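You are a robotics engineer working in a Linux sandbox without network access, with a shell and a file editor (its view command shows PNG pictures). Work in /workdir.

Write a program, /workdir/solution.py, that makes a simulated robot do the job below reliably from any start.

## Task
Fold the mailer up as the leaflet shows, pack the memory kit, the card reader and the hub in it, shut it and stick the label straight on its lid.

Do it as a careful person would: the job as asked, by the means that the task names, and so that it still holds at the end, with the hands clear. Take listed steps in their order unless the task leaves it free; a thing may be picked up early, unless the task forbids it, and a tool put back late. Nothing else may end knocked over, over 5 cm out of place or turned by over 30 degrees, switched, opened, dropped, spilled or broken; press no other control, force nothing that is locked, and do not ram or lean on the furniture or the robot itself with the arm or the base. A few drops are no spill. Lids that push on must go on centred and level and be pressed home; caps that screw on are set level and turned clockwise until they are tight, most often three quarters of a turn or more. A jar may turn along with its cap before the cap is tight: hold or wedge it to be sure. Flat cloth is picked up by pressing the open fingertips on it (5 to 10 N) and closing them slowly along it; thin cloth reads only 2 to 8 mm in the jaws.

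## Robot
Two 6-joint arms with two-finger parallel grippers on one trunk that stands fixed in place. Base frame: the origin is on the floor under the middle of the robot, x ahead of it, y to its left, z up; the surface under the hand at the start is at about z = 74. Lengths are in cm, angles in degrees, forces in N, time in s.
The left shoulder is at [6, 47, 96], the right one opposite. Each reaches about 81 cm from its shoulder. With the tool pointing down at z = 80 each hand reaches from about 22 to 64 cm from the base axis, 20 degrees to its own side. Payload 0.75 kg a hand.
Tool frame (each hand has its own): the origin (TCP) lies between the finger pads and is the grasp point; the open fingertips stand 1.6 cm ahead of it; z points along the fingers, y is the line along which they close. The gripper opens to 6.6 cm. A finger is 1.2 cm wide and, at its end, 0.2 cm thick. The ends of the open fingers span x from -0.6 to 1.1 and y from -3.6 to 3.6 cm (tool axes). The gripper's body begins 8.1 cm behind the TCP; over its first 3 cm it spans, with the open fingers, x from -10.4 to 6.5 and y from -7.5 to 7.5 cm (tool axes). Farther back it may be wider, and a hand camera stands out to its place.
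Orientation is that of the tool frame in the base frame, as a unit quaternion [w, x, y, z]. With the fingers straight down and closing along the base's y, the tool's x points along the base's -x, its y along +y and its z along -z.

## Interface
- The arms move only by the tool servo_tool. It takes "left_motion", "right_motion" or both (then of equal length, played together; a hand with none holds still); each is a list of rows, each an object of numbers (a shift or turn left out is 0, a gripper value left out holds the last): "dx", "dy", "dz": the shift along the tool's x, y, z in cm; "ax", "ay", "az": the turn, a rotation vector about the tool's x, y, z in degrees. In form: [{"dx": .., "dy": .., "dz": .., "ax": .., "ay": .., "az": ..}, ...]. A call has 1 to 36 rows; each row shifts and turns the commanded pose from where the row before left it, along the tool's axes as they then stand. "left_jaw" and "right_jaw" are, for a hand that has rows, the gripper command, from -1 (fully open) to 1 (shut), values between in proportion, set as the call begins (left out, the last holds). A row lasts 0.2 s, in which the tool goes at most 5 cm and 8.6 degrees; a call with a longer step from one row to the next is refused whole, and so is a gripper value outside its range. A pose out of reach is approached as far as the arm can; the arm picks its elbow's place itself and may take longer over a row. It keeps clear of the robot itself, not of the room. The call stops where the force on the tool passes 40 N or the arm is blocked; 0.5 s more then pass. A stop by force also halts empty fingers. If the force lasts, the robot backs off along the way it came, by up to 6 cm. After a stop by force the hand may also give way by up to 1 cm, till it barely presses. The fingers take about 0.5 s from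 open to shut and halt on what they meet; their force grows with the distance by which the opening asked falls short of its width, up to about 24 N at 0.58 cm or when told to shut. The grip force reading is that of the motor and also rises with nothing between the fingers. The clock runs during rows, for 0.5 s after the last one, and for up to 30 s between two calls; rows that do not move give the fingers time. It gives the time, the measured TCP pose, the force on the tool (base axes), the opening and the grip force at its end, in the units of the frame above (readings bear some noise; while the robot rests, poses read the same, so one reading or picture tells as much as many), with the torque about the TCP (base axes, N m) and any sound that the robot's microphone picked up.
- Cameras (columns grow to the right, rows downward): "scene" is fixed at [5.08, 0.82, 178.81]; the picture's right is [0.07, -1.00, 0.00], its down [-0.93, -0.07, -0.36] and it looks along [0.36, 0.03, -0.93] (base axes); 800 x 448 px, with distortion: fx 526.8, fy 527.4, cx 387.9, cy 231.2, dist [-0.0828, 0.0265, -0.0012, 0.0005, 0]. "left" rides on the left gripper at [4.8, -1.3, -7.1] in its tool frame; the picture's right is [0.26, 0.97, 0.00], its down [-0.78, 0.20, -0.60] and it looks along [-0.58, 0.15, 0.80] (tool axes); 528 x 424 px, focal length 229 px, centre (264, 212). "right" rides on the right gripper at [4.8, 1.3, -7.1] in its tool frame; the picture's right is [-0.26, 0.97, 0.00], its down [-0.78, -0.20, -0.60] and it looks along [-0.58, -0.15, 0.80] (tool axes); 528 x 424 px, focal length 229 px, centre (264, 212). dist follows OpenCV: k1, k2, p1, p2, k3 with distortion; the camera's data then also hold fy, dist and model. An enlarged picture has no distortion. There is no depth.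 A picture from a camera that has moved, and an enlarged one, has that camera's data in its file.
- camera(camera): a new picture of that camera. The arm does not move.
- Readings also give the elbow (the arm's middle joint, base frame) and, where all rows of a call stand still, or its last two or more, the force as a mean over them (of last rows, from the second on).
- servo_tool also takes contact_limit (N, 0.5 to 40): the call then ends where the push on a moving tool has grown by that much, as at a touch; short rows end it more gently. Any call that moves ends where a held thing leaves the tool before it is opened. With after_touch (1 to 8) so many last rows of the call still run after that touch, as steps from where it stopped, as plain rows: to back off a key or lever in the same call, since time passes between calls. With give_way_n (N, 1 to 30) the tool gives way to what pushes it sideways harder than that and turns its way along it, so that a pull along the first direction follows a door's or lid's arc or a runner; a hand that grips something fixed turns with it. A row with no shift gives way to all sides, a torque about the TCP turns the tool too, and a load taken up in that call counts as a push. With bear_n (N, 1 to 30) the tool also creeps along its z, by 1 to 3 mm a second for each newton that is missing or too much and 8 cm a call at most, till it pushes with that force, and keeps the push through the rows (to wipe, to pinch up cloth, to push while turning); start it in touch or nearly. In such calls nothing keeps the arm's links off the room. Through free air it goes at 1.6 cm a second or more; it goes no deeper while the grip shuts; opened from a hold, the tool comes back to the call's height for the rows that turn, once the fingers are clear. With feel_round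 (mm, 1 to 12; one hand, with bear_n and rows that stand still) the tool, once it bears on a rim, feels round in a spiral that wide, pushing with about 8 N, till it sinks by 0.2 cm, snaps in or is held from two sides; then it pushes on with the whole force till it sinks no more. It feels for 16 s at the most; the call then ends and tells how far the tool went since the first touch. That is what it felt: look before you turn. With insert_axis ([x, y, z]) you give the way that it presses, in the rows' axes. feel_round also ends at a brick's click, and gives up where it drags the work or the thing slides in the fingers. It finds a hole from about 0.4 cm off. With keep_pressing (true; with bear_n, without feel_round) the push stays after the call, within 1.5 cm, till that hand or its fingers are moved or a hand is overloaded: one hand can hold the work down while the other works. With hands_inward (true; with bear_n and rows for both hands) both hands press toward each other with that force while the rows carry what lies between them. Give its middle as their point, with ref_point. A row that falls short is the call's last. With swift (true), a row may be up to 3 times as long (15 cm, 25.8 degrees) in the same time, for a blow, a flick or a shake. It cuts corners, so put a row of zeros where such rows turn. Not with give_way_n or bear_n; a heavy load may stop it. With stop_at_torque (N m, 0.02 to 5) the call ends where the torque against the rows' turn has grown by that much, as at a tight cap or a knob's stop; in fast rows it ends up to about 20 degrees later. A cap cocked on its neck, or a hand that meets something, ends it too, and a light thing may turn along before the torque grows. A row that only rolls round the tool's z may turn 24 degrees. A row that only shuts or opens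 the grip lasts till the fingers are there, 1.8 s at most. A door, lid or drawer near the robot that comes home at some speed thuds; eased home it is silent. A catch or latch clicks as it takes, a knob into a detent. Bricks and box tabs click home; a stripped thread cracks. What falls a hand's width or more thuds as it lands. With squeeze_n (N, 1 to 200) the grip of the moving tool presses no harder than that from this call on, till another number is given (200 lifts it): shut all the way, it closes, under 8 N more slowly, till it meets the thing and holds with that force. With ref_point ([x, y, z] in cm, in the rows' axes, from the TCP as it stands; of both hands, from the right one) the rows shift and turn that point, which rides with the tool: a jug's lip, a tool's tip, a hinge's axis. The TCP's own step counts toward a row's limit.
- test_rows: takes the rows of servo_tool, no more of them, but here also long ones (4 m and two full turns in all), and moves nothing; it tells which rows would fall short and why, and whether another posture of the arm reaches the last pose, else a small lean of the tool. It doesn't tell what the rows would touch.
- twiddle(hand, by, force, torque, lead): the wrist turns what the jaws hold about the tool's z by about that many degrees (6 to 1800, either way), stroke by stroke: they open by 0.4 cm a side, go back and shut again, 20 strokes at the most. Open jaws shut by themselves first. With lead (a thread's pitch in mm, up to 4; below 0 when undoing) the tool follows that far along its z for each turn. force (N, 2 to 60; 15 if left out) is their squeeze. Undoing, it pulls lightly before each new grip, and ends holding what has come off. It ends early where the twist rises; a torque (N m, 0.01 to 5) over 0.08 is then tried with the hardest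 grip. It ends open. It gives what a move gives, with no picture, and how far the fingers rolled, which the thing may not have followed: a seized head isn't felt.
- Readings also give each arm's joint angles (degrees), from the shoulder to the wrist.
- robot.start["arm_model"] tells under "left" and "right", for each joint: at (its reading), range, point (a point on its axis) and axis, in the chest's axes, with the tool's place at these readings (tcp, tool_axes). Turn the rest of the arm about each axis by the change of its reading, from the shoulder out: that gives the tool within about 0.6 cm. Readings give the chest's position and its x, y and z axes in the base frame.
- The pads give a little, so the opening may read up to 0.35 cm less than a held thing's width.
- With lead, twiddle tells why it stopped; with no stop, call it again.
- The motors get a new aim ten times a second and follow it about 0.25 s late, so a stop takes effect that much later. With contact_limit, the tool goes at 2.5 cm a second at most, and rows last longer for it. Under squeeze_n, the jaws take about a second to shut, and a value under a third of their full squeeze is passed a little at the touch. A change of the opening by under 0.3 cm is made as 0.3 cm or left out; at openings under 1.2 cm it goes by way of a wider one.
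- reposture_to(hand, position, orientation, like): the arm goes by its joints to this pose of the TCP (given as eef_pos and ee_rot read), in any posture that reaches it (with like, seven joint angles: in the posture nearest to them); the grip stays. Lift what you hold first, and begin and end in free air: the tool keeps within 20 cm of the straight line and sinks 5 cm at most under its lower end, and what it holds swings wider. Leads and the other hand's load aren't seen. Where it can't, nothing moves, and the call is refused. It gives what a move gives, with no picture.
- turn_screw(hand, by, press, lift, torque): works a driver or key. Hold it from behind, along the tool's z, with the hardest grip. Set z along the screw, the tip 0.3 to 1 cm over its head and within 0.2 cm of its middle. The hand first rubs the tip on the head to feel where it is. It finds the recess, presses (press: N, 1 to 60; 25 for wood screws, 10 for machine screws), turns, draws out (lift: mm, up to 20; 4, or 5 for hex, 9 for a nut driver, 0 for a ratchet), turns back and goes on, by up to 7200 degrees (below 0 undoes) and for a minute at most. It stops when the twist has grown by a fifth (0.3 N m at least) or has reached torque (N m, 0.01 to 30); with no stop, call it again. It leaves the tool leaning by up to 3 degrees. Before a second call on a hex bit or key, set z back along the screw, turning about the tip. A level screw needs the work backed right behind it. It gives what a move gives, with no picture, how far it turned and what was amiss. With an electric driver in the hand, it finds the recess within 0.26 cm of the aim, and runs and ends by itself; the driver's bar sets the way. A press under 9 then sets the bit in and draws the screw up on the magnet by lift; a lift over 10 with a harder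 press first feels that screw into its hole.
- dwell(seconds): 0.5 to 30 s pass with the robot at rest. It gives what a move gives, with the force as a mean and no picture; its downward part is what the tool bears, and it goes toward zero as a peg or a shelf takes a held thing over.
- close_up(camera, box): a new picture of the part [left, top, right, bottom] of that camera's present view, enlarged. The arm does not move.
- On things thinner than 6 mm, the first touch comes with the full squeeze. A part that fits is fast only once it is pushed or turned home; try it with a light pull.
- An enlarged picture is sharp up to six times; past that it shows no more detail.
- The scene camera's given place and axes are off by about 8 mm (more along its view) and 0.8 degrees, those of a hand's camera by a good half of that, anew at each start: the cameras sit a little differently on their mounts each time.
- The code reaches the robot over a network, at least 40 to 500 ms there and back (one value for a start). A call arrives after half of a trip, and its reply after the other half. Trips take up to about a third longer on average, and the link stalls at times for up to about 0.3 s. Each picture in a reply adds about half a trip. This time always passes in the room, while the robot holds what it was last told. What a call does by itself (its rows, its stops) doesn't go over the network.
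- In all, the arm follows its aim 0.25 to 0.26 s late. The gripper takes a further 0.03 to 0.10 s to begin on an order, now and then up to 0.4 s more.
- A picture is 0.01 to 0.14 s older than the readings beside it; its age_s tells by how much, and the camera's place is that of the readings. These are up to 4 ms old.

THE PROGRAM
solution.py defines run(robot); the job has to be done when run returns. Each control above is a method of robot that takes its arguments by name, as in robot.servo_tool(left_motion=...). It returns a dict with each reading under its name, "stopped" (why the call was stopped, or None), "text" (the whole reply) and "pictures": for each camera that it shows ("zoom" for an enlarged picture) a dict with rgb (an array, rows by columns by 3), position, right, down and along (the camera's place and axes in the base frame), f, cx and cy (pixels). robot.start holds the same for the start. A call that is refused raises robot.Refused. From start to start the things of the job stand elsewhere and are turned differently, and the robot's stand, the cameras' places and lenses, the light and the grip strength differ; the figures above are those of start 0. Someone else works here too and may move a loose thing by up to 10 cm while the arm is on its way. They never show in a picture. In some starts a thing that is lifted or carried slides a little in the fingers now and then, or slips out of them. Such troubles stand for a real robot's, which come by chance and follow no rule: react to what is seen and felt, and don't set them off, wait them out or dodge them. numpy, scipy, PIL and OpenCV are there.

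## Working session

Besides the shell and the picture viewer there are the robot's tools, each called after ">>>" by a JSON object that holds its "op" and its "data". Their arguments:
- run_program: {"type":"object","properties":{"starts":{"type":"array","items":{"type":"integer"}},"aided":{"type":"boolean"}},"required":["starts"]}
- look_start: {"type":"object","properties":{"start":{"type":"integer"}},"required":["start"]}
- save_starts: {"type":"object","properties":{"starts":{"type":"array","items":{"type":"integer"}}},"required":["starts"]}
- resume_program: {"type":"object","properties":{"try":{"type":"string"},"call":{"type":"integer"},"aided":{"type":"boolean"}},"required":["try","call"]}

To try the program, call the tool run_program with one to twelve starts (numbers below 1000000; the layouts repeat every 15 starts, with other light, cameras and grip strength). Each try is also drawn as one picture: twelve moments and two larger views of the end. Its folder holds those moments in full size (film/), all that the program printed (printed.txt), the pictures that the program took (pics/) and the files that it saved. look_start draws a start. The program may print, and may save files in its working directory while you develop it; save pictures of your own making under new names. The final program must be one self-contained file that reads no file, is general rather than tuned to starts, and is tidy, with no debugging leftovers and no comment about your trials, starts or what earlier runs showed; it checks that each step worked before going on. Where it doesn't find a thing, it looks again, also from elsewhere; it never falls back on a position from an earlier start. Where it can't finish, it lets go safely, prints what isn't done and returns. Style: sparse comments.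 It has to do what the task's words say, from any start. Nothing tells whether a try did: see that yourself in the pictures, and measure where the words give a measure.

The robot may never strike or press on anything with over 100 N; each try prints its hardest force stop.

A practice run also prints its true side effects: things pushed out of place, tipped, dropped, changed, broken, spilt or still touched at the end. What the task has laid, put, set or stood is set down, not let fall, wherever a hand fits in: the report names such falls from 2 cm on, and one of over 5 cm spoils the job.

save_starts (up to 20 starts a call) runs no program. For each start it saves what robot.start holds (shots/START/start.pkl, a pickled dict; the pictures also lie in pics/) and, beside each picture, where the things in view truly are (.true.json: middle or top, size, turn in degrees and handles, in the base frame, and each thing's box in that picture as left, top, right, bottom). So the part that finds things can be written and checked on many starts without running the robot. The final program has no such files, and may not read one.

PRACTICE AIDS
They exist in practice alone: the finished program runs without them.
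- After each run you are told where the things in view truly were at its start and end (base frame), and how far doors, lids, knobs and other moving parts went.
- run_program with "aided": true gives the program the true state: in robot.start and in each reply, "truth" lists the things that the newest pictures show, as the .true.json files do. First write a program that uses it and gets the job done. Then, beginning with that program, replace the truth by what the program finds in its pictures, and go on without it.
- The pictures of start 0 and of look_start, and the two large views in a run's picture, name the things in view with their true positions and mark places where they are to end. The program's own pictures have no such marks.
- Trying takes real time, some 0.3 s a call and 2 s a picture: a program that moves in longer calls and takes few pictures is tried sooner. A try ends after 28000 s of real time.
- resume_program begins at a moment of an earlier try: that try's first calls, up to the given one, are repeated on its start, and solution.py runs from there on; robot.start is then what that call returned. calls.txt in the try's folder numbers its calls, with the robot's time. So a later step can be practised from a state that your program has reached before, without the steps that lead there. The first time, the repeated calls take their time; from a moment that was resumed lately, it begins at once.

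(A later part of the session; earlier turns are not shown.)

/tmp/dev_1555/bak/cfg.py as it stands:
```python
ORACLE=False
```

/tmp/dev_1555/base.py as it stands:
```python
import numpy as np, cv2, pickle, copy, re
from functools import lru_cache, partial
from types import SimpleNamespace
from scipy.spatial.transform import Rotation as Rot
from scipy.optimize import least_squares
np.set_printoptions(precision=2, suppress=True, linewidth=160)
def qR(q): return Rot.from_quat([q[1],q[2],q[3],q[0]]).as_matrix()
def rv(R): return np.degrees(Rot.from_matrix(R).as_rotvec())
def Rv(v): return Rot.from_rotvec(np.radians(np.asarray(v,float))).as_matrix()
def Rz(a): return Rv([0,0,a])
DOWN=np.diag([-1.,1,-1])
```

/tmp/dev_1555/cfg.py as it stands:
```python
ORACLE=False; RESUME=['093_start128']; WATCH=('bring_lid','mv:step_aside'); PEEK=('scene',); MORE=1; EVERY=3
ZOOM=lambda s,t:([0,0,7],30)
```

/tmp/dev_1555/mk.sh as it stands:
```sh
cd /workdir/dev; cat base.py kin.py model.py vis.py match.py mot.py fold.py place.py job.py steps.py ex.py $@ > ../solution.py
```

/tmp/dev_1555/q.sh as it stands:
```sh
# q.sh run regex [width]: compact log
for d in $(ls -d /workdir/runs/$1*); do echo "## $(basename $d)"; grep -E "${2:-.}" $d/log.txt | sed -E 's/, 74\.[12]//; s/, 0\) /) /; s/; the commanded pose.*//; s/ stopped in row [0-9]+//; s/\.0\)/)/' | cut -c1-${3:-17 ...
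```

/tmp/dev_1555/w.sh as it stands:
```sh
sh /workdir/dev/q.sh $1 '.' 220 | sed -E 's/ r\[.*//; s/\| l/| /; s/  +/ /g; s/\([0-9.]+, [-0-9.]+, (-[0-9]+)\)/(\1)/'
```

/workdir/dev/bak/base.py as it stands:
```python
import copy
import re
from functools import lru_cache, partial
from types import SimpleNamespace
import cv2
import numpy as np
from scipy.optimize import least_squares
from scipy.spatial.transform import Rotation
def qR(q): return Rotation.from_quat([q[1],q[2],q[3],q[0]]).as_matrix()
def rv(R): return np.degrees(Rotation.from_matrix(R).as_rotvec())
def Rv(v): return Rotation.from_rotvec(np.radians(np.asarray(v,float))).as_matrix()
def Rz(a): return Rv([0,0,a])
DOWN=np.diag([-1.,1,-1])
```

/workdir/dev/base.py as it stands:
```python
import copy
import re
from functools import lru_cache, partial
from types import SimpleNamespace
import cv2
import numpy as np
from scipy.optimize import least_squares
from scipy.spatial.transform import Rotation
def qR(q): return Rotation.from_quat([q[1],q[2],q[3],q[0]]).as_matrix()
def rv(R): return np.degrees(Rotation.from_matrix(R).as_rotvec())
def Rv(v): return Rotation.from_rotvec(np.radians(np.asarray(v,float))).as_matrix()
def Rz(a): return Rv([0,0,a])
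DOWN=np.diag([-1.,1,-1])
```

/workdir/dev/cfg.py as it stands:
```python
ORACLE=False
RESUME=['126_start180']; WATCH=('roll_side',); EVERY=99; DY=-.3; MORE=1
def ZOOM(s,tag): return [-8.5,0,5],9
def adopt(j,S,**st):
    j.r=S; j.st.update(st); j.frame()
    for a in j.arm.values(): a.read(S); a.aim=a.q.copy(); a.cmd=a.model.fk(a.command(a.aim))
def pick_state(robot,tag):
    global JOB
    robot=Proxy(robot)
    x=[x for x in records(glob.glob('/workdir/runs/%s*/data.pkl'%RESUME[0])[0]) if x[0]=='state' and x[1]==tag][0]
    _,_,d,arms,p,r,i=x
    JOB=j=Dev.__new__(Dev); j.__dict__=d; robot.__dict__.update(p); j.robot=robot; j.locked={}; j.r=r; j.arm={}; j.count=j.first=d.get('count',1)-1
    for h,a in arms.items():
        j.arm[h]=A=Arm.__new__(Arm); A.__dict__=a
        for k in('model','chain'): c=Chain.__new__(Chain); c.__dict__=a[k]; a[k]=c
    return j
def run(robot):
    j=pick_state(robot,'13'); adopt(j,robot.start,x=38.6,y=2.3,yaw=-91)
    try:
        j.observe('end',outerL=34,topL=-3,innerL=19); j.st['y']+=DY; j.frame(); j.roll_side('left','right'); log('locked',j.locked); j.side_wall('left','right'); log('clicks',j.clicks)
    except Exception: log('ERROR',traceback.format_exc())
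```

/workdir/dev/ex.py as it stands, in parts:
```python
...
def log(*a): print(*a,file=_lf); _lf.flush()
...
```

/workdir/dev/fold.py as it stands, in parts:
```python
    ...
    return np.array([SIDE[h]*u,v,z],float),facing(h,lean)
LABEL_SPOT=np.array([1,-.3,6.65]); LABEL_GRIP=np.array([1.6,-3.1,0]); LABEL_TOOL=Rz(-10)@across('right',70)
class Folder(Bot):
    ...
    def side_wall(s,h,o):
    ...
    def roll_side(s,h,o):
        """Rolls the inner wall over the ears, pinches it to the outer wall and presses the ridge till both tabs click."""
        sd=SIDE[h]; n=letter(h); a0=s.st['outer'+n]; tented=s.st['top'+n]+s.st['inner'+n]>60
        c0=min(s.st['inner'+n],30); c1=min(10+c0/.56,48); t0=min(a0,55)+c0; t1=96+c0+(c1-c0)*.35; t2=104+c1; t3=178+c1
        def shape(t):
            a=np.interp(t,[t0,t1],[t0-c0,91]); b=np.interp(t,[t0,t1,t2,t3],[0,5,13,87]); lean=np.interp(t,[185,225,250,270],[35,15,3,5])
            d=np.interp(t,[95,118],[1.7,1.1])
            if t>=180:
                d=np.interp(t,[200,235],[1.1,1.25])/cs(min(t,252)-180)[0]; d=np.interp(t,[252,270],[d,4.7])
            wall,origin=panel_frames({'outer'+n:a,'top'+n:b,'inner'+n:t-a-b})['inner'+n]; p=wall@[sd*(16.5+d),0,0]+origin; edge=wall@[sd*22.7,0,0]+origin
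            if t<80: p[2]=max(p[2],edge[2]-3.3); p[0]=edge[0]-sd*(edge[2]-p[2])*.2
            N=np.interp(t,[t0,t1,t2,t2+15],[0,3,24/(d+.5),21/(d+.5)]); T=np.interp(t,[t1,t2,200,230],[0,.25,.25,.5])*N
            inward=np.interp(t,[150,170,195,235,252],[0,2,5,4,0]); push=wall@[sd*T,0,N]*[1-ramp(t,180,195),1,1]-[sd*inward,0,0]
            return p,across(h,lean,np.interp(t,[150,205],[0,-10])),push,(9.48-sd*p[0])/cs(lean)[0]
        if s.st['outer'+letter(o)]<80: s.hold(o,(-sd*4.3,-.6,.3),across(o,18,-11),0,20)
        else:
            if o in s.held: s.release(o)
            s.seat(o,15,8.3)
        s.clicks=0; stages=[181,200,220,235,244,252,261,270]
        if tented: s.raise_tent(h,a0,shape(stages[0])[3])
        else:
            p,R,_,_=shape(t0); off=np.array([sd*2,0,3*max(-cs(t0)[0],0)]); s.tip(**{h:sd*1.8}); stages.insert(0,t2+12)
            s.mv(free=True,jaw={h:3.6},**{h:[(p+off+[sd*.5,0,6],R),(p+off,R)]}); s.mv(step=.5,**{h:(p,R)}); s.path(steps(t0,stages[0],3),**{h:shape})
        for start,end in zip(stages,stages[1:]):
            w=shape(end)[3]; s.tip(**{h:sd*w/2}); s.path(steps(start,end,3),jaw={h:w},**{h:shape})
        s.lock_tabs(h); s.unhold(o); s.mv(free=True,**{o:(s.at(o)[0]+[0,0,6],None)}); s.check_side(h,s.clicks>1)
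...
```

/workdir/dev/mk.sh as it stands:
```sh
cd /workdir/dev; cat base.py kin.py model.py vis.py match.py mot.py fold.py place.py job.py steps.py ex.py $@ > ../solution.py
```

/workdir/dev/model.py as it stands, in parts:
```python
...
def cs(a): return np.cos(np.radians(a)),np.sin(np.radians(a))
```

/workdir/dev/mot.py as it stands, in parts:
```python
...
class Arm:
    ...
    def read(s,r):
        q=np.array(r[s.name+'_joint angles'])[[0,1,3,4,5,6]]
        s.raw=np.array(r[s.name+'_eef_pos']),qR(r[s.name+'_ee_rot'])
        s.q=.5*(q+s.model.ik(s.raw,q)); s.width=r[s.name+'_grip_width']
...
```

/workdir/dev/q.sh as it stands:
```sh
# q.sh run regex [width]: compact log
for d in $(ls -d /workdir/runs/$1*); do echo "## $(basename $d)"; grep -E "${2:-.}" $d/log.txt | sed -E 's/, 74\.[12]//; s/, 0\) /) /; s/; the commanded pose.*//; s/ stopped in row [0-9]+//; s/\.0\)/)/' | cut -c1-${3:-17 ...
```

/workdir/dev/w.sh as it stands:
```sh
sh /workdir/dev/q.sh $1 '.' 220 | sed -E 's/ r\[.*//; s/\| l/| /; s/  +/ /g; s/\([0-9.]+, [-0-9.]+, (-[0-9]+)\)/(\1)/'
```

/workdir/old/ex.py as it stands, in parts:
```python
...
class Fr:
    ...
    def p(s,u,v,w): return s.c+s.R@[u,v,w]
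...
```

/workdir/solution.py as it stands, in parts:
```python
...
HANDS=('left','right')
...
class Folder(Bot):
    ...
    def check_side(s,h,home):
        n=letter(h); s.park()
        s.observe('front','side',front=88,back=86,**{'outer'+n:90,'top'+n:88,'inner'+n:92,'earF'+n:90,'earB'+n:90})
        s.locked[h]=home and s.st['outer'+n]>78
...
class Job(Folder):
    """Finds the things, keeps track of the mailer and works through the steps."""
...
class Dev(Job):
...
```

```bash
cd /workdir/dev; cp fold.py bak/fold_v1b.py; python - <<'E'
s=open('fold.py').read()
old="""            if t<80: p[2]=max(p[2],edge[2]-3.3); p[0]=edge[0]-sd*(edge[2]-p[2])*.2
"""
new="""            if t<80: p[2]=max(p[2],edge[2]-3.3); p[0]=edge[0]-sd*(edge[2]-p[2])*.2
            if t2+12<t<=252: p[0]=sd*(9.48-SPAN*cs(lean)[0])
"""
assert old in s; s=s.replace(old,new)
s=s.replace("stages=[181,200,220,235,244,252,261,270]","stages=[181,252,257,262,270]")
s=s.replace("LABEL_SPOT=np.array","SPAN=2.75\nLABEL_SPOT=np.array",1)
open('fold.py','w').write(s)
s=open('cfg.py').read()
s=s.replace("; log('locked',j.locked); j.side_wall('left','right'); log('clicks',j.clicks)","; log('clicks',j.clicks)").replace("EVERY=99","EVERY=7")
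open('cfg.py','w').write(s)
E
sh mk.sh cfg.py
```

```text
(no output)
```

>>> {"op": "resume_program", "data": {"try": "runs/125_start180", "call": 376, "aided": true}}

```text
start 180: the program ran to its end; ended at 823 s after 62 calls; force stops 0; side effects: none; picture: runs/132_start180/film.png
truly, at the start (base frame, cm): mailer middle [33.1, 8.8, 74.1], turned -71.0 degrees; memory kit middle [41.6, 40.1, 75.2], turned 67.0 degrees; mailer inside top [33.4, 8.9, 74.3], turned -71.0 degrees; card reader middle [48.6, 37.1, 75.2], turned 67.0 degrees; hub middle [55.6, 34.1, 75.2], turned 67.0 degrees; label middle [46.4, -39.5, 81.5], turned -59.0 degrees; order tray middle [48.6, 37.1, 74.4], turned 67.0 degrees; mailer right outer wall middle [37.1, -3.1, 74.1], turned to -0.0 degrees (shut 90.0, open 0.0); mailer right wall top middle [38.2, -6.5, 74.1], turned to 0.0 degrees (shut 90.0, open 0.0); mailer left lid wing middle [45.9, 24.3, 74.1], turned to 0.0 degrees (shut 90.0, open 0.0); mailer right front ear middle [28.6, -4.7, 74.1], turned to -0.0 degrees (shut 90.0, open 0.0); mailer right inner wall middle [39.4, -9.9, 74.1], turned to 0.0 degrees (shut 90.0, open 0.0); mailer left back ear middle [37.5, 22.3, 74.1], turned to 0.0 degrees (shut 90.0, open 0.0); mailer right back ear middle [44.8, 0.8, 74.1], turned to 0.0 degrees (shut 90.0, open 0.0); mailer left inner wall middle [26.8, 27.5, 74.1], turned to 0.0 degrees (shut 90.0, open 0.0); mailer front wall middle [24.9, 6.1, 74.1], turned to 0.0 degrees (shut 90.0, open 0.0)
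truly, at the end (base frame, cm): mailer middle [38.3, 1.8, 74.1], turned -91.0 degrees; memory kit middle [41.6, 40.1, 75.2], turned 67.0 degrees; mailer inside top [38.7, 1.8, 74.3], turned -91.0 degrees; card reader middle [48.6, 37.1, 75.2], turned 67.0 degrees; hub middle [55.6, 34.1, 75.2], turned 67.0 degrees; label middle [46.4, -39.5, 81.5], turned -59.0 degrees; mailer left wall top middle [38.5, 10.8, 80.7], turned to 80.4 degrees (shut 90.0, open 0.0); mailer left lid wing middle [47.3, 12.2, 84.8], turned to 0.1 degrees (shut 90.0, open 0.0); mailer right lid wing middle [46.9, -9.0, 84.8], turned to -1.0 degrees (shut 90.0, open 0.0); mailer right front ear middle [34.9, -7.6, 77.4], turned to 78.2 degrees (shut 90.0, open 0.0); mailer left outer wall middle [38.5, 11.1, 77.4], turned to 89.6 degrees (shut 90.0, open 0.0); mailer left front ear middle [35.3, 10.9, 77.4], turned to 89.5 degrees (shut 90.0, open 0.0); mailer left inner wall middle [38.4, 10.4, 77.6], turned to 98.9 degrees (shut 90.0, open 0.0); mailer left back ear middle [41.6, 10.7, 77.3], turned to 89.5 degrees (shut 90.0, open 0.0); mailer right back ear middle [41.2, -7.3, 77.3], turned to 89.1 degrees (shut 90.0, open 0.0); mailer right wall top middle [38.0, -14.4, 74.2], turned to 0.1 degrees (shut 90.0, open 0.0)
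truly, parts that move: mailer right outer wall turns from 90 (shut) to 0 (open) degrees: -0 at the start, -0 to 0.1 on the way, 0 at the end; mailer right wall top turns from 90 (shut) to 0 (open) degrees: 0 at the start, 0 to 0.1 on the way, 0.1 at the end; mailer left lid wing turns from 90 (shut) to 0 (open) degrees: 0 at the start, 0 to 0.1 on the way, 0.1 at the end; mailer right front ear turns from 90 (shut) to 0 (open) degrees: -0 at the start, -0 to 93.5 on the way, 78.2 at the end; mailer right inner wall turns from 90 (shut) to 0 (open) degrees: 0 at the start, 0 to 0 on the way, -0 at the end; mailer left back ear turns from 90 (shut) to 0 (open) degrees: 0 at the start, 0 to 99 on the way, 89.5 at the end; mailer right back ear turns from 90 (shut) to 0 (open) degrees: 0 at the start, 0 to 89.1 on the way, 89.1 at the end; mailer left inner wall turns from 90 (shut) to 0 (open) degrees: 0 at the start, 0 to 106.1 on the way, 98.9 at the end
```

```bash
cd /workdir/dev; sh w.sh 132
```

```text
## 132_start180
 run t735 (-92) d(0.2 -0.2 -0.2) outerL=(34) topL=1(-3) innerL=25 earFL=91(82) earBL=94(83)
 . roll_side 81 (-91) earFR=78 outerL=52 topL=4 innerL=30 | [-14.3 -0.1 7.3][-0. -0.1 -0.1][-4 -6 2]
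 . roll_side 102 (-91) outerL=70 | [-11.8 -0.1 8.3][ 0.1 -0.1 -0. ][-5 -6 2]
 . roll_side 123 (-91) outerL=88 | [-9.3 -0.2 8.2][ 0.2 -0.2 -0.1][-5 -6 2]
 . roll_side 143 (-91) topL=18 innerL=46 | [-8.3 -0.1 7.8][-0. -0.1 -0.3][-9 -3 5]
 . roll_side 164 (-91) topL=36 innerL=56 | [-7.1 -1.3 7.2][ 0.8 -1.3 -0.5][4 7 2]
 . roll_side 181 (-91) topL=49 innerL=62 earFL=95 earBL=99 | [-7.2 -1.3 6.5][ 0. -1.3 -0.8][-3 2 7]
 . roll_side 205 (-91) topL=69 | [-7. -1.2 5.5][-0. -1.2 -1.1][-4 -1 1]
 . roll_side 228 (-91) topL=80 | [-6.8 -0.9 4.5][-0. -0.9 -0.9][-10 -6 5]
 . roll_side 252 (-91) topL=96 earFL=91 earBL=93 | [-6.8 -0.4 2.6][-0.1 -0.4 -0.3][-8 -5 4]
 . roll_side 257 (-91) innerL=68 earBL=89 | [-7.5 -0.3 2.5][ 0. -0.3 -0.1][6 6 0]
 . roll_side 262 (-91) topL=90 innerL=74 | [-7.7 -0.3 2.5][ 0.1 -0.3 0.2][5 3 3]
 . roll_side 270 (-91) topL=83 innerL=85 | [-8.1 -0.3 2.5][ 0.3 -0.3 0.5][4 0 6]
 grip lock_tabs 1.78 [ 0.3 -0.3 0.5]
 !! 408 lock_tabs heard: click, click
 check_side t816 (-91) d(0.2 -0.2 -0.5) front=(88) back=(88) outerL=90 topL=80(94) innerL=99(92) earFL=90 earBL=90
clicks 2
```

```bash
cd /workdir/dev; python - <<'E'
s=open('cfg.py').read()
s=s.replace("EVERY=7","EVERY=99; SPAN=2.0").replace("; log('clicks',j.clicks)","""; globals().update(SPAN=2.75,EVERY=8)
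        for _ in range(3):
            log('locked',j.locked,j.clicks)
            if not j.locked['left']: j.side_wall('left','right')""")
open('cfg.py','w').write(s)
E
sh mk.sh cfg.py; tail -12 cfg.py
```

```text
    for h,a in arms.items():
        j.arm[h]=A=Arm.__new__(Arm); A.__dict__=a
        for k in('model','chain'): c=Chain.__new__(Chain); c.__dict__=a[k]; a[k]=c
    return j
def run(robot):
    j=pick_state(robot,'13'); adopt(j,robot.start,x=38.6,y=2.3,yaw=-91)
    try:
        j.observe('end',outerL=34,topL=-3,innerL=19); j.st['y']+=DY; j.frame(); j.roll_side('left','right'); globals().update(SPAN=2.75,EVERY=8)
        for _ in range(3):
            log('locked',j.locked,j.clicks)
            if not j.locked['left']: j.side_wall('left','right')
    except Exception: log('ERROR',traceback.format_exc())
```

>>> {"op": "resume_program", "data": {"try": "runs/125_start180", "call": 376, "aided": true}}

```text
start 180: the program ran to its end; ended at 1068 s after 207 calls; force stops 0; side effects: none; picture: runs/133_start180/film.png
truly, at the start (base frame, cm): mailer middle [33.1, 8.8, 74.1], turned -71.0 degrees; memory kit middle [41.6, 40.1, 75.2], turned 67.0 degrees; mailer inside top [33.4, 8.9, 74.3], turned -71.0 degrees; card reader middle [48.6, 37.1, 75.2], turned 67.0 degrees; hub middle [55.6, 34.1, 75.2], turned 67.0 degrees; label middle [46.4, -39.5, 81.5], turned -59.0 degrees; order tray middle [48.6, 37.1, 74.4], turned 67.0 degrees; mailer right outer wall middle [37.1, -3.1, 74.1], turned to -0.0 degrees (shut 90.0, open 0.0); mailer right wall top middle [38.2, -6.5, 74.1], turned to 0.0 degrees (shut 90.0, open 0.0); mailer left lid wing middle [45.9, 24.3, 74.1], turned to 0.0 degrees (shut 90.0, open 0.0);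 mailer right front ear middle [28.6, -4.7, 74.1], turned to -0.0 degrees (shut 90.0, open 0.0); mailer right inner wall middle [39.4, -9.9, 74.1], turned to 0.0 degrees (shut 90.0, open 0.0); mailer left back ear middle [37.5, 22.3, 74.1], turned to 0.0 degrees (shut 90.0, open 0.0); mailer right back ear middle [44.8, 0.8, 74.1], turned to 0.0 degrees (shut 90.0, open 0.0); mailer left inner wall middle [26.8, 27.5, 74.1], turned to 0.0 degrees (shut 90.0, open 0.0); mailer front wall middle [24.9, 6.1, 74.1], turned to 0.0 degrees (shut 90.0, open 0.0)
truly, at the end (base frame, cm): mailer middle [38.0, 3.0, 74.1], turned -93.0 degrees; memory kit middle [41.6, 40.1, 75.2], turned 67.0 degrees; mailer inside top [38.4, 3.0, 74.3], turned -93.0 degrees; card reader middle [48.6, 37.1, 75.2], turned 67.0 degrees; label middle [46.4, -39.5, 81.5], turned -59.0 degrees; mailer left wall top middle [38.8, 16.4, 79.6], turned to 34.6 degrees (shut 90.0, open 0.0); mailer left inner wall middle [38.6, 13.4, 80.9], turned to 75.9 degrees (shut 90.0, open 0.0); mailer left lid wing middle [47.4, 13.1, 84.8], turned to 0.1 degrees (shut 90.0, open 0.0); mailer right lid wing middle [46.1, -8.1, 84.8], turned to -0.9 degrees (shut 90.0, open 0.0); mailer left outer wall middle [38.6, 14.4, 76.7], turned to 51.9 degrees (shut 90.0, open 0.0); mailer right front ear middle [34.1, -6.2, 77.4], turned to 79.0 degrees (shut 90.0, open 0.0); mailer left front ear middle [35.2, 12.3, 77.4], turned to 88.5 degrees (shut 90.0, open 0.0); mailer left back ear middle [41.6, 11.9, 77.3], turned to 89.3 degrees (shut 90.0, open 0.0); mailer right wall top middle [37.0, -13.1, 74.2], turned to 0.0 degrees (shut 90.0, open 0.0); mailer right inner wall middle [36.8, -16.6, 74.2], turned to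 -0.0 degrees (shut 90.0, open 0.0); mailer right back ear middle [40.5, -6.2, 77.3], turned to 89.0 degrees (shut 90.0, open 0.0)
truly, parts that move: mailer right outer wall turns from 90 (shut) to 0 (open) degrees: -0 at the start, -0 to 0.5 on the way, 0.3 at the end; mailer right wall top turns from 90 (shut) to 0 (open) degrees: 0 at the start, 0 to 0.1 on the way, 0 at the end; mailer left lid wing turns from 90 (shut) to 0 (open) degrees: 0 at the start, 0 to 0.1 on the way, 0.1 at the end; mailer right front ear turns from 90 (shut) to 0 (open) degrees: -0 at the start, -0 to 93.5 on the way, 79 at the end; mailer right inner wall turns from 90 (shut) to 0 (open) degrees: 0 at the start, 0 to 0 on the way, -0 at the end; mailer left back ear turns from 90 (shut) to 0 (open) degrees: 0 at the start, 0 to 100.9 on the way, 89.3 at the end; mailer right back ear turns from 90 (shut) to 0 (open) degrees: 0 at the start, 0 to 89.1 on the way, 89 at the end; mailer left inner wall turns from 90 (shut) to 0 (open) degrees: 0 at the start, 0 to 129.5 on the way, 75.9 at the end
```

```bash
cd /workdir/dev; sh w.sh 133
```

```text
## 133_start180
 run t735 (-92) d(0.2 -0.2 -0.2) outerL=(34) topL=1(-3) innerL=25 earFL=91(82) earBL=94(83)
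 . roll_side 164 (-91) earFR=80 outerL=90 topL=38 innerL=58 | [-7.1 -1.3 7.1][ 0.8 -1.3 -0.6][3 8 2]
 . roll_side 181 (-91) innerL=89 | [-7.8 -1.3 6.4][ 0. -1.3 -0.9][-3 4 5]
 . roll_side 252 (-91) topL=36 innerL=128 earFL=90 earBL=90 | [-7.6 -0.3 2.7][-0.1 -0.3 -0.2][-6 -5 4]
 !! 388 roll_side (left hand): the held thing left the tool
 . roll_side 257 (-91) | [-7.5 -0.2 2.4][-0.1 -0.2 -0.2][ 6 5 -1]
 . roll_side 262 (-91) topL=39 | [-7.8 -0.2 2.4][-0. -0.2 0. ][6 4 0]
 . roll_side 270 (-91) topL=50 innerL=124 | [-8.4 -0.1 2.3][ 0.1 -0.1 0.3][ 6 3 -1]
 grip lock_tabs 0.86 [-0.1 -0.1 0.3]
 check_side t817 (-92) d(0.2 -0.2 0.0) front=(86) back=(90) outerL=52 topL=34(40) innerL=76(69) earFL=88(93) earBL=89(93)
locked {'left': False} 0
 . roll_side 205 (-92) outerL=89 topL=42 innerL=97 earFL=91 earBL=94 | [-6.9 -1. 5.3][ 0. -1. -1.2][-3 -1 0]
 . roll_side 228 (-92) innerL=102 | [-6.7 -0.9 4.5][ 0.1 -0.9 -0.9][-7 -4 4]
 . roll_side 252 (-92) topL=46 innerL=111 earBL=89 | [-6.7 -0.1 2.6][ 0.1 -0.1 -0.2][-3 -2 3]
 . roll_side 257 (-92) topL=49 innerL=120 | [-7.5 -0.2 2.1][-0. -0.2 -0.5][ 9 6 -4]
 . roll_side 262 (-92) innerL=123 | [-7.8 -0.4 1.9][-0. -0.4 -0.4][ 9 6 -5]
 !! 444 roll_side (left hand): the held thing left the tool
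 . roll_side 270 (-92) topL=55 | [-8.2 -0.3 1.9][ 0.2 -0.3 -0.1][ 7 5 -8]
 grip lock_tabs 0.86 [ 0.1 -0.4 -0.1]
 check_side t898 (-92) d(0.2 -0.3 -0.7) front=(86) back=(90) outerL=52 topL=34(46) innerL=76(63) earFL=88 earBL=89(93)
locked {'left': False} 0
 . roll_side 205 (-93) outerL=90 topL=41 innerL=94 earFL=92 earBL=94 | [-7. -0.8 5.4][ 0. -0.8 -1.1][-4 0 0]
 . roll_side 228 (-93) innerL=100 | [-6.8 -0.7 4.6][ 0. -0.7 -0.8][-8 -7 4]
 . roll_side 252 (-93) topL=47 innerL=110 earBL=92 | [-6.8 0.1 2.6][-0. 0.1 -0.3][-7 -5 3]
 . roll_side 257 (-93) topL=49 innerL=117 earBL=90 | [-7.6 0.1 2.1][-0.1 0.1 -0.5][ 5 6 -4]
 . roll_side 262 (-93) innerL=121 | [-7.8 0. 1.9][-0. 0. -0.4][ 8 6 -4]
 !! 496 roll_side (left hand): the held thing left the tool
 . roll_side 270 (-93) topL=59 | [-8.5 -0.1 1.8][-0.1 -0.1 -0.2][ 9 7 -9]
 grip lock_tabs 0.88 [-0.1 -0.1 -0.1]
 check_side t980 (-93) d(0.2 -0.2 -0.2) front=86 back=(89) outerL=52 topL=34(46) innerL=76(64) earFL=88(93) earBL=89(93)
locked {'left': False} 0
 . roll_side 205 (-93) outerL=89 topL=42 innerL=96 earFL=91 earBL=94 | [-7. -1. 5.3][ 0. -1. -1.3][-4 -2 0]
 . roll_side 228 (-93) innerL=101 | [-6.7 -0.9 4.4][ 0.1 -0.9 -1. ][-9 -6 3]
 . roll_side 252 (-93) topL=47 innerL=111 earBL=89 | [-6.8 -0.1 2.7][-0. -0.1 -0.2][-5 -5 3]
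 . roll_side 257 (-93) topL=49 innerL=119 | [-7.5 -0.2 2.1][-0. -0.2 -0.5][ 8 6 -3]
 . roll_side 262 (-93) | [-7.7 -0.3 1.9][ 0.1 -0.3 -0.4][ 7 5 -3]
 . roll_side 270 (-93) topL=54 innerL=122 | [-8.3 -0.3 1.8][ 0.1 -0.3 -0.2][6 4 0]
 grip lock_tabs 0.86 [ 0. -0.3 -0.2]
 check_side t1059 (-93) d(0.1 -0.2 -0.8) front=(86) back=(89) outerL=52 topL=35(43) innerL=76(67) earFL=88 earBL=89
```

```bash
cd /workdir/dev; cp cfg.py cfg_adopt.py; cat > cfg.py <<'E'
ORACLE=False
def _check(s,h,home):
    test=HANDS[int(s.robot.start['left_eef_pos'][0]*100)%2]==h and int(s.robot.start['left_eef_pos'][1]*100)%2 and not getattr(s,'tested',0)
    if test: s.tested=1; log('   pretending no click',home)
    Job.check_side(s,h,home and not test)
Dev.check_side=_check
E
sh mk.sh cfg.py; python -c "import ast;ast.parse(open('../solution.py').read())"
```

```text
(no output)
```

>>> {"op": "run_program", "data": {"starts": [195,196,197,198,199,200,201,202,203,204,205,206], "aided": true}}

```text
start 195: the program ran to its end; ended at 1302 s after 809 calls; force stops 2, the hardest at 51 N; side effects: none; picture: runs/134_start195/film.png
truly, at the start (base frame, cm): mailer middle [33.1, 8.8, 74.1], turned -71.0 degrees; memory kit middle [41.6, 40.1, 75.2], turned 67.0 degrees; mailer inside top [33.4, 8.9, 74.3], turned -71.0 degrees; card reader middle [48.6, 37.1, 75.2], turned 67.0 degrees; hub middle [55.6, 34.1, 75.2], turned 67.0 degrees; label middle [46.3, -39.5, 81.5], turned -59.0 degrees; mailer left wall top middle [27.9, 24.1, 74.1], turned to 0.0 degrees (shut 90.0, open 0.0); mailer left back ear middle [37.5, 22.3, 74.1], turned to 0.0 degrees (shut 90.0, open 0.0); mailer left outer wall middle [29.0, 20.8, 74.1], turned to -0.0 degrees (shut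 90.0, open 0.0); mailer left inner wall middle [26.8, 27.5, 74.1], turned to 0.0 degrees (shut 90.0, open 0.0); mailer right front ear middle [28.6, -4.7, 74.1], turned to -0.0 degrees (shut 90.0, open 0.0); mailer left lid wing middle [45.9, 24.3, 74.1], turned to 0.0 degrees (shut 90.0, open 0.0); mailer right outer wall middle [37.1, -3.1, 74.1], turned to -0.0 degrees (shut 90.0, open 0.0); mailer left front ear middle [21.4, 16.9, 74.1], turned to -0.0 degrees (shut 90.0, open 0.0); mailer front wall middle [24.9, 6.1, 74.1], turned to 0.0 degrees (shut 90.0, open 0.0); mailer right wall top middle [38.2, -6.5, 74.1], turned to 0.0 degrees (shut 90.0, open 0.0)
truly, at the end (base frame, cm): mailer middle [35.2, 12.2, 74.1], turned -87.0 degrees; label middle [34.9, 11.1, 80.6], turned -87.0 degrees; mailer left wall top middle [34.8, 21.3, 80.7], turned to 75.3 degrees (shut 90.0, open 0.0); mailer right wall top middle [35.6, 3.2, 80.6], turned to 93.8 degrees (shut 90.0, open 0.0); mailer left outer wall middle [34.8, 21.6, 77.4], turned to 88.6 degrees (shut 90.0, open 0.0); mailer right outer wall middle [35.6, 2.8, 77.4], turned to 89.6 degrees (shut 90.0, open 0.0); mailer right lid wing middle [35.7, 4.0, 78.0], turned to 91.3 degrees (shut 90.0, open 0.0); mailer right inner wall middle [35.6, 3.5, 77.4], turned to 85.6 degrees (shut 90.0, open 0.0); mailer left lid wing middle [35.0, 19.6, 78.2], turned to 108.9 degrees (shut 90.0, open 0.0); mailer left inner wall middle [34.8, 19.9, 77.8], turned to 86.1 degrees (shut 90.0, open 0.0); mailer lid middle [35.3, 12.2, 80.4], turned to 91.8 degrees (shut 90.0, open 0.0); mailer front wall middle [29.8, 11.9, 77.4], turned to 89.2 degrees (shut 90.0, open 0.0); mailer back wall middle [40.5, 12.4, 77.4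], turned to 90.8 degrees (shut 90.0, open 0.0); order tray middle [48.6, 37.1, 74.4], turned 67.0 degrees; label feeder middle [50.0, -37.3, 77.7], turned -59.0 degrees; mailer leaflet middle [77.3, -1.4, 87.3], turned -101.0 degrees
truly, parts that move: mailer left wall top turns from 90 (shut) to 0 (open) degrees: 0 at the start, -0.5 to 99.4 on the way, 75.3 at the end; mailer left back ear turns from 90 (shut) to 0 (open) degrees: 0 at the start, -43.5 to 163.9 on the way, 89.4 at the end; mailer left outer wall turns from 90 (shut) to 0 (open) degrees: -0 at the start, -0 to 90.4 on the way, 88.6 at the end; mailer left inner wall turns from 90 (shut) to 0 (open) degrees: 0 at the start, 0 to 115.2 on the way, 86.1 at the end; mailer right front ear turns from 90 (shut) to 0 (open) degrees: -0 at the start, -25.7 to 172 on the way, 89.5 at the end; mailer left lid wing turns from 90 (shut) to 0 (open) degrees: 0 at the start, 0 to 172 on the way, 108.9 at the end; mailer right outer wall turns from 90 (shut) to 0 (open) degrees: -0 at the start, -0 to 90.6 on the way, 89.6 at the end; mailer left front ear turns from 90 (shut) to 0 (open) degrees: -0 at the start, -25.7 to 168.6 on the way, 89.4 at the end

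start 196: the program ran to its end; ended at 1371 s after 779 calls; force stops 1, the hardest at 40 N; side effects: none; picture: runs/134_start196/film.png
truly, at the start (base frame, cm): mailer middle [36.8, 7.6, 74.1], turned -113.0 degrees; memory kit middle [42.0, 39.2, 75.2], turned 92.0 degrees; mailer inside top [37.2, 7.4, 74.3], turned -113.0 degrees; card reader middle [49.6, 39.4, 75.2], turned 92.0 degrees; hub middle [57.2, 39.7, 75.2], turned 92.0 degrees; label middle [43.1, -29.7, 81.5], turned -119.0 degrees; mailer left inner wall middle [44.4, 25.8, 74.1], turned to 0.0 degrees (shut 90.0, open 0.0); order tray middle [49.6, 39.4, 74.4], turned 92.0 degrees; mailer left wall top middle [43.1, 22.5, 74.1], turned to 0.0 degrees (shut 90.0, open 0.0); mailer right outer wall middle [31.9, -4.0, 74.1], turned to -0.0 degrees (shut 90.0, open 0.0); mailer left outer wall middle [41.7, 19.2, 74.1], turned to -0.0 degrees (shut 90.0, open 0.0); mailer left front ear middle [33.4, 21.4, 74.1], turned to -0.0 degrees (shut 90.0, open 0.0); mailer right back ear middle [40.2, -6.2, 74.1], turned to 0.0 degrees (shut 90.0, open 0.0); mailer right wall top middle [30.5, -7.3, 74.1], turned to 0.0 degrees (shut 90.0, open 0.0); mailer right front ear middle [24.5, 0.4, 74.1], turned to -0.0 degrees (shut 90.0, open 0.0); mailer back wall middle [44.8, 4.2, 74.1], turned to -0.0 degrees (shut 90.0, open 0.0)
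truly, at the end (base frame, cm): mailer middle [33.3, 4.6, 74.1], turned -85.0 degrees; label middle [33.6, 3.8, 80.6], turned -85.0 degrees; mailer left wall top middle [32.4, 13.6, 80.6], turned to 93.9 degrees (shut 90.0, open 0.0); mailer right wall top middle [34.1, -4.4, 80.6], turned to 93.7 degrees (shut 90.0, open 0.0); mailer left outer wall middle [32.4, 13.9, 77.4], turned to 89.6 degrees (shut 90.0, open 0.0); mailer right outer wall middle [34.1, -4.7, 77.4], turned to 89.6 degrees (shut 90.0, open 0.0); mailer right lid wing middle [34.2, -3.5, 78.0], turned to 90.5 degrees (shut 90.0, open 0.0); mailer left lid wing middle [32.7, 12.7, 78.0], turned to 92.0 degrees (shut 90.0, open 0.0); mailer left inner wall middle [32.5, 13.2, 77.4], turned to 85.4 degrees (shut 90.0, open 0.0); mailer right inner wall middle [34.1, -4.0, 77.4], turned to 85.6 degrees (shut 90.0, open 0.0); mailer lid middle [33.3, 4.6, 80.4], turned to 91.5 degrees (shut 90.0, open 0.0); mailer front wall middle [27.9, 4.1, 77.4], turned to 89.4 degrees (shut 90.0, open 0.0); mailer tuck flap middle [28.2, 4.2, 77.3], turned to 88.1 degrees (shut 90.0, open 0.0); mailer back wall middle [38.6, 5.1, 77.4], turned to 91.0 degrees (shut 90.0, open 0.0); label feeder middle [46.8, -31.8, 77.7], turned -119.0 degrees; order tray middle [49.6, 39.5, 74.4], turned 91.0 degrees
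truly, parts that move: mailer left inner wall turns from 90 (shut) to 0 (open) degrees: 0 at the start, 0 to 103.3 on the way, 85.4 at the end; mailer left wall top turns from 90 (shut) to 0 (open) degrees: 0 at the start, 0 to 98.8 on the way, 93.9 at the end; mailer right outer wall turns from 90 (shut) to 0 (open) degrees: -0 at the start, -0 to 90.4 on the way, 89.6 at the end; mailer left outer wall turns from 90 (shut) to 0 (open) degrees: -0 at the start, -0.4 to 90.5 on the way, 89.6 at the end; mailer left front ear turns from 90 (shut) to 0 (open) degrees: -0 at the start, -23.7 to 172 on the way, 89.5 at the end; mailer right back ear turns from 90 (shut) to 0 (open) degrees: 0 at the start, -78.5 to 163.1 on the way, 89.5 at the end; mailer right wall top turns from 90 (shut) to 0 (open) degrees: 0 at the start, 0 to 99.3 on the way, 93.7 at the end; mailer right front ear turns from 90 (shut) to 0 (open) degrees: -0 at the start, -23.7 to 171.9 on the way, 89.5 at the end

start 197: the program ran to its end; ended at 1276 s after 820 calls; force stops 0; side effects: none; picture: runs/134_start197/film.png
truly, at the start (base frame, cm): mailer middle [32.4, 0.1, 74.1], turned -94.0 degrees; memory kit middle [29.1, 39.7, 75.2], turned 102.0 degrees; mailer inside top [32.8, 0.1, 74.3], turned -94.0 degrees; card reader middle [36.6, 41.2, 75.2], turned 102.0 degrees; hub middle [44.0, 42.7, 75.2], turned 102.0 degrees; label middle [35.8, -39.3, 81.5], turned -52.0 degrees; mailer right outer wall middle [31.4, -12.4, 74.1], turned to -0.0 degrees (shut 90.0, open 0.0); mailer right back ear middle [40.0, -11.9, 74.1], turned to 0.0 degrees (shut 90.0, open 0.0); mailer back wall middle [41.1, -0.5, 74.1], turned to -0.0 degrees (shut 90.0, open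 0.0); mailer right wall top middle [31.1, -16.0, 74.1], turned to 0.0 degrees (shut 90.0, open 0.0); mailer right front ear middle [23.0, -10.5, 74.1], turned to -0.0 degrees (shut 90.0, open 0.0); mailer front wall middle [23.8, 0.8, 74.1], turned to 0.0 degrees (shut 90.0, open 0.0); order tray middle [36.6, 41.2, 74.4], turned 102.0 degrees; mailer right inner wall middle [30.9, -19.5, 74.1], turned to 0.0 degrees (shut 90.0, open 0.0); mailer right lid wing middle [48.7, -11.8, 74.1], turned to 0.0 degrees (shut 90.0, open 0.0); mailer lid middle [49.5, -1.2, 74.1], turned to -0.0 degrees (shut 90.0, open 0.0)
truly, at the end (base frame, cm): mailer middle [35.0, 9.2, 74.1], turned -87.0 degrees; label middle [34.9, 8.4, 80.6], turned -87.0 degrees; mailer right wall top middle [35.5, 0.2, 80.6], turned to 94.5 degrees (shut 90.0, open 0.0); mailer left wall top middle [34.5, 18.2, 80.6], turned to 93.7 degrees (shut 90.0, open 0.0); mailer right outer wall middle [35.5, -0.1, 77.4], turned to 89.6 degrees (shut 90.0, open 0.0); mailer left outer wall middle [34.4, 18.6, 77.4], turned to 89.6 degrees (shut 90.0, open 0.0); mailer right lid wing middle [35.6, 1.1, 78.0], turned to 90.6 degrees (shut 90.0, open 0.0); mailer left lid wing middle [34.7, 17.4, 78.0], turned to 91.3 degrees (shut 90.0, open 0.0); mailer right inner wall middle [35.5, 0.6, 77.4], turned to 84.9 degrees (shut 90.0, open 0.0); mailer left inner wall middle [34.5, 17.8, 77.4], turned to 85.6 degrees (shut 90.0, open 0.0); mailer lid middle [35.0, 9.2, 80.4], turned to 91.5 degrees (shut 90.0, open 0.0); mailer front wall middle [29.6, 8.9, 77.4], turned to 89.4 degrees (shut 90.0, open 0.0); order tray middle [36.6, 41.2, 74.4], turned 102.0 degrees; mailer back wall middle [40.3, 9.5, 77.4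], turned to 91.0 degrees (shut 90.0, open 0.0); label feeder middle [39.2, -36.6, 77.7], turned -52.0 degrees
truly, parts that move: mailer right outer wall turns from 90 (shut) to 0 (open) degrees: -0 at the start, -0.9 to 90.4 on the way, 89.6 at the end; mailer right back ear turns from 90 (shut) to 0 (open) degrees: 0 at the start, -41.8 to 163.1 on the way, 89.5 at the end; mailer back wall turns from 90 (shut) to 0 (open) degrees: -0 at the start, -0 to 114.8 on the way, 91 at the end; mailer right wall top turns from 90 (shut) to 0 (open) degrees: 0 at the start, 0 to 98.4 on the way, 94.5 at the end; mailer right front ear turns from 90 (shut) to 0 (open) degrees: -0 at the start, -19.3 to 172 on the way, 89.5 at the end; mailer front wall turns from 90 (shut) to 0 (open) degrees: 0 at the start, 0 to 143.5 on the way, 89.4 at the end; mailer right inner wall turns from 90 (shut) to 0 (open) degrees: 0 at the start, 0 to 103.6 on the way, 84.9 at the end; mailer right lid wing turns from 90 (shut) to 0 (open) degrees: 0 at the start, 0 to 172 on the way, 90.6 at the end

start 198: the program ran to its end; ended at 1291 s after 837 calls; force stops 0; side effects: none; picture: runs/134_start198/film.png
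truly, at the start (base frame, cm): mailer middle [35.4, 11.3, 74.1], turned -87.0 degrees; memory kit middle [45.4, 42.0, 75.2], turned 82.0 degrees; mailer inside top [35.8, 11.3, 74.3], turned -87.0 degrees; card reader middle [52.9, 40.9, 75.2], turned 82.0 degrees; hub middle [60.5, 39.9, 75.2], turned 82.0 degrees; label middle [32.9, -32.3, 81.5], turned -95.0 degrees; mailer right front ear middle [27.4, -0.4, 74.1], turned to -0.0 degrees (shut 90.0, open 0.0); mailer right outer wall middle [35.9, -1.3, 74.1], turned to -0.0 degrees (shut 90.0, open 0.0); mailer front wall middle [26.7, 10.9, 74.1], turned to 0.0 degrees (shut 90.0, open 0.0); mailer right wall top middle [36.1, -4.8, 74.1], turned to 0.0 degrees (shut 90.0, open 0.0); mailer right inner wall middle [36.2, -8.4, 74.1], turned to 0.0 degrees (shut 90.0, open 0.0); mailer right back ear middle [44.4, 0.3, 74.1], turned to 0.0 degrees (shut 90.0, open 0.0); mailer back wall middle [44.0, 11.7, 74.1], turned to -0.0 degrees (shut 90.0, open 0.0); mailer left inner wall middle [34.5, 31.0, 74.1], turned to 0.0 degrees (shut 90.0, open 0.0); mailer left wall top middle [34.6, 27.5, 74.1], turned to 0.0 degrees (shut 90.0, open 0.0); mailer left front ear middle [26.3, 22.3, 74.1], turned to -0.0 degrees (shut 90.0, open 0.0)
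truly, at the end (base frame, cm): mailer middle [34.3, 6.7, 74.1], turned -85.0 degrees; label middle [34.5, 6.1, 80.6], turned -86.0 degrees; mailer right wall top middle [35.1, -2.3, 80.6], turned to 90.9 degrees (shut 90.0, open 0.0); mailer left wall top middle [33.5, 15.7, 80.6], turned to 93.6 degrees (shut 90.0, open 0.0); mailer right outer wall middle [35.1, -2.6, 77.4], turned to 89.6 degrees (shut 90.0, open 0.0); mailer left outer wall middle [33.5, 16.0, 77.4], turned to 89.6 degrees (shut 90.0, open 0.0); mailer right lid wing middle [35.2, -1.5, 78.0], turned to 89.8 degrees (shut 90.0, open 0.0); mailer left lid wing middle [33.8, 14.8, 78.0], turned to 91.2 degrees (shut 90.0, open 0.0); mailer right inner wall middle [35.1, -1.9, 77.4], turned to 88.5 degrees (shut 90.0, open 0.0); mailer left inner wall middle [33.6, 15.3, 77.4], turned to 85.8 degrees (shut 90.0, open 0.0); mailer lid middle [34.4, 6.7, 80.4], turned to 91.5 degrees (shut 90.0, open 0.0); mailer front wall middle [28.9, 6.2, 77.4], turned to 89.4 degrees (shut 90.0, open 0.0); mailer tuck flap middle [29.2, 6.2, 77.3], turned to 88.1 degrees (shut 90.0, open 0.0); mailer back wall middle [39.6, 7.1, 77.4], turned to 91.0 degrees (shut 90.0, open 0.0); label feeder middle [37.1, -32.7, 77.7], turned -95.0 degrees; order tray middle [52.9, 40.9, 74.4], turned 82.0 degrees
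truly, parts that move: mailer right front ear turns from 90 (shut) to 0 (open) degrees: -0 at the start, -14 to 172 on the way, 89.5 at the end; mailer right outer wall turns from 90 (shut) to 0 (open) degrees: -0 at the start, -0 to 90.4 on the way, 89.6 at the end; mailer front wall turns from 90 (shut) to 0 (open) degrees: 0 at the start, 0 to 141.7 on the way, 89.4 at the end; mailer right wall top turns from 90 (shut) to 0 (open) degrees: 0 at the start, 0 to 99.5 on the way, 90.9 at the end; mailer right inner wall turns from 90 (shut) to 0 (open) degrees: 0 at the start, 0 to 105.4 on the way, 88.5 at the end; mailer right back ear turns from 90 (shut) to 0 (open) degrees: 0 at the start, -41.1 to 159.9 on the way, 89.5 at the end; mailer back wall turns from 90 (shut) to 0 (open) degrees: -0 at the start, -0 to 115.9 on the way, 91 at the end; mailer left inner wall turns from 90 (shut) to 0 (open) degrees: 0 at the start, 0 to 101 on the way, 85.8 at the end

start 199: the program ran to its end; ended at 1716 s after 869 calls; force stops 1, the hardest at 44 N; side effects: none; picture: runs/134_start199/film.png
truly, at the start (base frame, cm): mailer middle [37.6, 14.1, 74.1], turned -63.0 degrees; memory kit middle [42.9, 51.1, 75.2], turned -125.0 degrees; mailer inside top [38.0, 14.3, 74.3], turned -63.0 degrees; card reader middle [36.7, 55.5, 75.2], turned -125.0 degrees; hub middle [30.5, 59.9, 75.2], turned -125.0 degrees; label middle [43.4, -23.0, 81.5], turned -122.0 degrees; mailer front wall middle [30.0, 10.1, 74.1], turned to 0.0 degrees (shut 90.0, open 0.0); mailer right front ear middle [35.3, 0.1, 74.1], turned to -0.0 degrees (shut 90.0, open 0.0); mailer right outer wall middle [43.4, 2.9, 74.1], turned to -0.0 degrees (shut 90.0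, open 0.0); mailer left front ear middle [24.8, 20.3, 74.1], turned to -0.0 degrees (shut 90.0, open 0.0); mailer right wall top middle [45.1, -0.3, 74.1], turned to 0.0 degrees (shut 90.0, open 0.0); order tray middle [36.7, 55.5, 74.4], turned -125.0 degrees; mailer right inner wall middle [46.7, -3.4, 74.1], turned to 0.0 degrees (shut 90.0, open 0.0); mailer left outer wall middle [31.8, 25.3, 74.1], turned to -0.0 degrees (shut 90.0, open 0.0); mailer back wall middle [45.3, 18.1, 74.1], turned to -0.0 degrees (shut 90.0, open 0.0); mailer right back ear middle [50.4, 7.9, 74.1], turned to 0.0 degrees (shut 90.0, open 0.0)
truly, at the end (base frame, cm): mailer middle [35.1, 9.1, 74.1], turned -88.0 degrees; label middle [35.1, 8.1, 80.6], turned -88.0 degrees; mailer right wall top middle [35.5, 0.1, 80.6], turned to 93.8 degrees (shut 90.0, open 0.0); mailer left wall top middle [34.7, 18.1, 80.6], turned to 93.6 degrees (shut 90.0, open 0.0); mailer right outer wall middle [35.5, -0.2, 77.4], turned to 89.6 degrees (shut 90.0, open 0.0); mailer left outer wall middle [34.7, 18.5, 77.4], turned to 89.6 degrees (shut 90.0, open 0.0); mailer right lid wing middle [35.6, 1.0, 78.0], turned to 92.4 degrees (shut 90.0, open 0.0); mailer left lid wing middle [34.9, 17.2, 78.0], turned to 93.4 degrees (shut 90.0, open 0.0); mailer right inner wall middle [35.4, 0.5, 77.4], turned to 85.6 degrees (shut 90.0, open 0.0); mailer left inner wall middle [34.8, 17.7, 77.4], turned to 85.7 degrees (shut 90.0, open 0.0); mailer lid middle [35.1, 9.1, 80.4], turned to 91.5 degrees (shut 90.0, open 0.0); mailer front wall middle [29.7, 8.9, 77.4], turned to 89.4 degrees (shut 90.0, open 0.0); mailer back wall middle [40.4, 9.3, 77.4], turned to 91.0 degrees (shut 90.0, open 0.0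); label feeder middle [47.0, -25.3, 77.7], turned -122.0 degrees; order tray middle [36.7, 55.5, 74.4], turned -125.0 degrees
truly, parts that move: mailer front wall turns from 90 (shut) to 0 (open) degrees: 0 at the start, 0 to 149.2 on the way, 89.4 at the end; mailer right front ear turns from 90 (shut) to 0 (open) degrees: -0 at the start, -33.6 to 165.5 on the way, 89.5 at the end; mailer right outer wall turns from 90 (shut) to 0 (open) degrees: -0 at the start, -1.3 to 90.4 on the way, 89.6 at the end; mailer left front ear turns from 90 (shut) to 0 (open) degrees: -0 at the start, -33.6 to 167.6 on the way, 89.5 at the end; mailer right wall top turns from 90 (shut) to 0 (open) degrees: 0 at the start, -0.7 to 99.1 on the way, 93.8 at the end; mailer right inner wall turns from 90 (shut) to 0 (open) degrees: 0 at the start, 0 to 116.3 on the way, 85.6 at the end; mailer left outer wall turns from 90 (shut) to 0 (open) degrees: -0 at the start, -0 to 90.5 on the way, 89.6 at the end; mailer back wall turns from 90 (shut) to 0 (open) degrees: -0 at the start, -0 to 114.9 on the way, 91 at the end

start 200: the program ran to its end; ended at 1291 s after 827 calls; force stops 0; side effects: none; picture: runs/134_start200/film.png
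truly, at the start (base frame, cm): mailer middle [34.3, 8.9, 74.1], turned -129.0 degrees; memory kit middle [45.7, 40.2, 75.2], turned 146.0 degrees; mailer inside top [34.6, 8.6, 74.3], turned -129.0 degrees; card reader middle [50.0, 46.5, 75.2], turned 146.0 degrees; hub middle [54.2, 52.8, 75.2], turned 146.0 degrees; label middle [45.6, -25.8, 81.5], turned -100.0 degrees; mailer right outer wall middle [26.4, -1.0, 74.1], turned to -0.0 degrees (shut 90.0, open 0.0); mailer right wall top middle [24.2, -3.8, 74.1], turned to 0.0 degrees (shut 90.0, open 0.0); mailer right back ear middle [33.8, -5.3, 74.1], turned to 0.0 degrees (shut 90.0, open 0.0); mailer right front ear middle [20.5, 5.3, 74.1], turned to -0.0 degrees (shut 90.0, open 0.0); mailer right inner wall middle [22.0, -6.5, 74.1], turned to 0.0 degrees (shut 90.0, open 0.0); mailer back wall middle [41.0, 3.5, 74.1], turned to -0.0 degrees (shut 90.0, open 0.0); mailer front wall middle [27.5, 14.3, 74.1], turned to 0.0 degrees (shut 90.0, open 0.0); mailer right lid wing middle [41.0, -10.1, 74.1], turned to 0.0 degrees (shut 90.0, open 0.0); order tray middle [50.0, 46.5, 74.4], turned 146.0 degrees; mailer lid middle [47.7, -1.8, 74.1], turned to -0.0 degrees (shut 90.0, open 0.0)
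truly, at the end (base frame, cm): mailer middle [32.4, 7.3, 74.1], turned -85.0 degrees; label middle [32.5, 7.1, 80.6], turned -85.0 degrees; mailer right wall top middle [33.2, -1.6, 80.6], turned to 93.9 degrees (shut 90.0, open 0.0); mailer left wall top middle [31.5, 16.3, 80.6], turned to 94.1 degrees (shut 90.0, open 0.0); mailer right outer wall middle [33.2, -2.0, 77.4], turned to 89.6 degrees (shut 90.0, open 0.0); mailer right lid wing middle [33.3, -0.8, 78.0], turned to 90.3 degrees (shut 90.0, open 0.0); mailer left outer wall middle [31.5, 16.6, 77.4], turned to 89.6 degrees (shut 90.0, open 0.0); mailer left lid wing middle [31.8, 15.5, 78.0], turned to 90.7 degrees (shut 90.0, open 0.0); mailer right inner wall middle [33.2, -1.3, 77.4], turned to 85.5 degrees (shut 90.0, open 0.0); mailer left inner wall middle [31.6, 15.9, 77.4], turned to 85.3 degrees (shut 90.0, open 0.0); mailer lid middle [32.4, 7.3, 80.4], turned to 91.5 degrees (shut 90.0, open 0.0); mailer front wall middle [27.0, 6.8, 77.4], turned to 89.4 degrees (shut 90.0, open 0.0); mailer back wall middle [37.7, 7.8, 77.4], turned to 91.0 degrees (shut 90.0, open 0.0); label feeder middle [49.8, -26.5, 77.7], turned -99.0 degrees; order tray middle [50.0, 46.5, 74.4], turned 146.0 degrees
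truly, parts that move: mailer right outer wall turns from 90 (shut) to 0 (open) degrees: -0 at the start, -0.4 to 90.4 on the way, 89.6 at the end; mailer right wall top turns from 90 (shut) to 0 (open) degrees: 0 at the start, 0 to 98.3 on the way, 93.9 at the end; mailer right back ear turns from 90 (shut) to 0 (open) degrees: 0 at the start, -37.8 to 161.7 on the way, 89.5 at the end; mailer right front ear turns from 90 (shut) to 0 (open) degrees: -0 at the start, -21.7 to 172 on the way, 89.5 at the end; mailer right inner wall turns from 90 (shut) to 0 (open) degrees: 0 at the start, 0 to 103.4 on the way, 85.5 at the end; mailer back wall turns from 90 (shut) to 0 (open) degrees: -0 at the start, -0 to 113.6 on the way, 91 at the end; mailer front wall turns from 90 (shut) to 0 (open) degrees: 0 at the start, 0 to 144.4 on the way, 89.4 at the end; mailer right lid wing turns from 90 (shut) to 0 (open) degrees: 0 at the start, 0 to 172 on the way, 90.3 at the end

start 201: the program ran to its end; ended at 1590 s after 839 calls; force stops 0; side effects: none; picture: runs/134_start201/film.png
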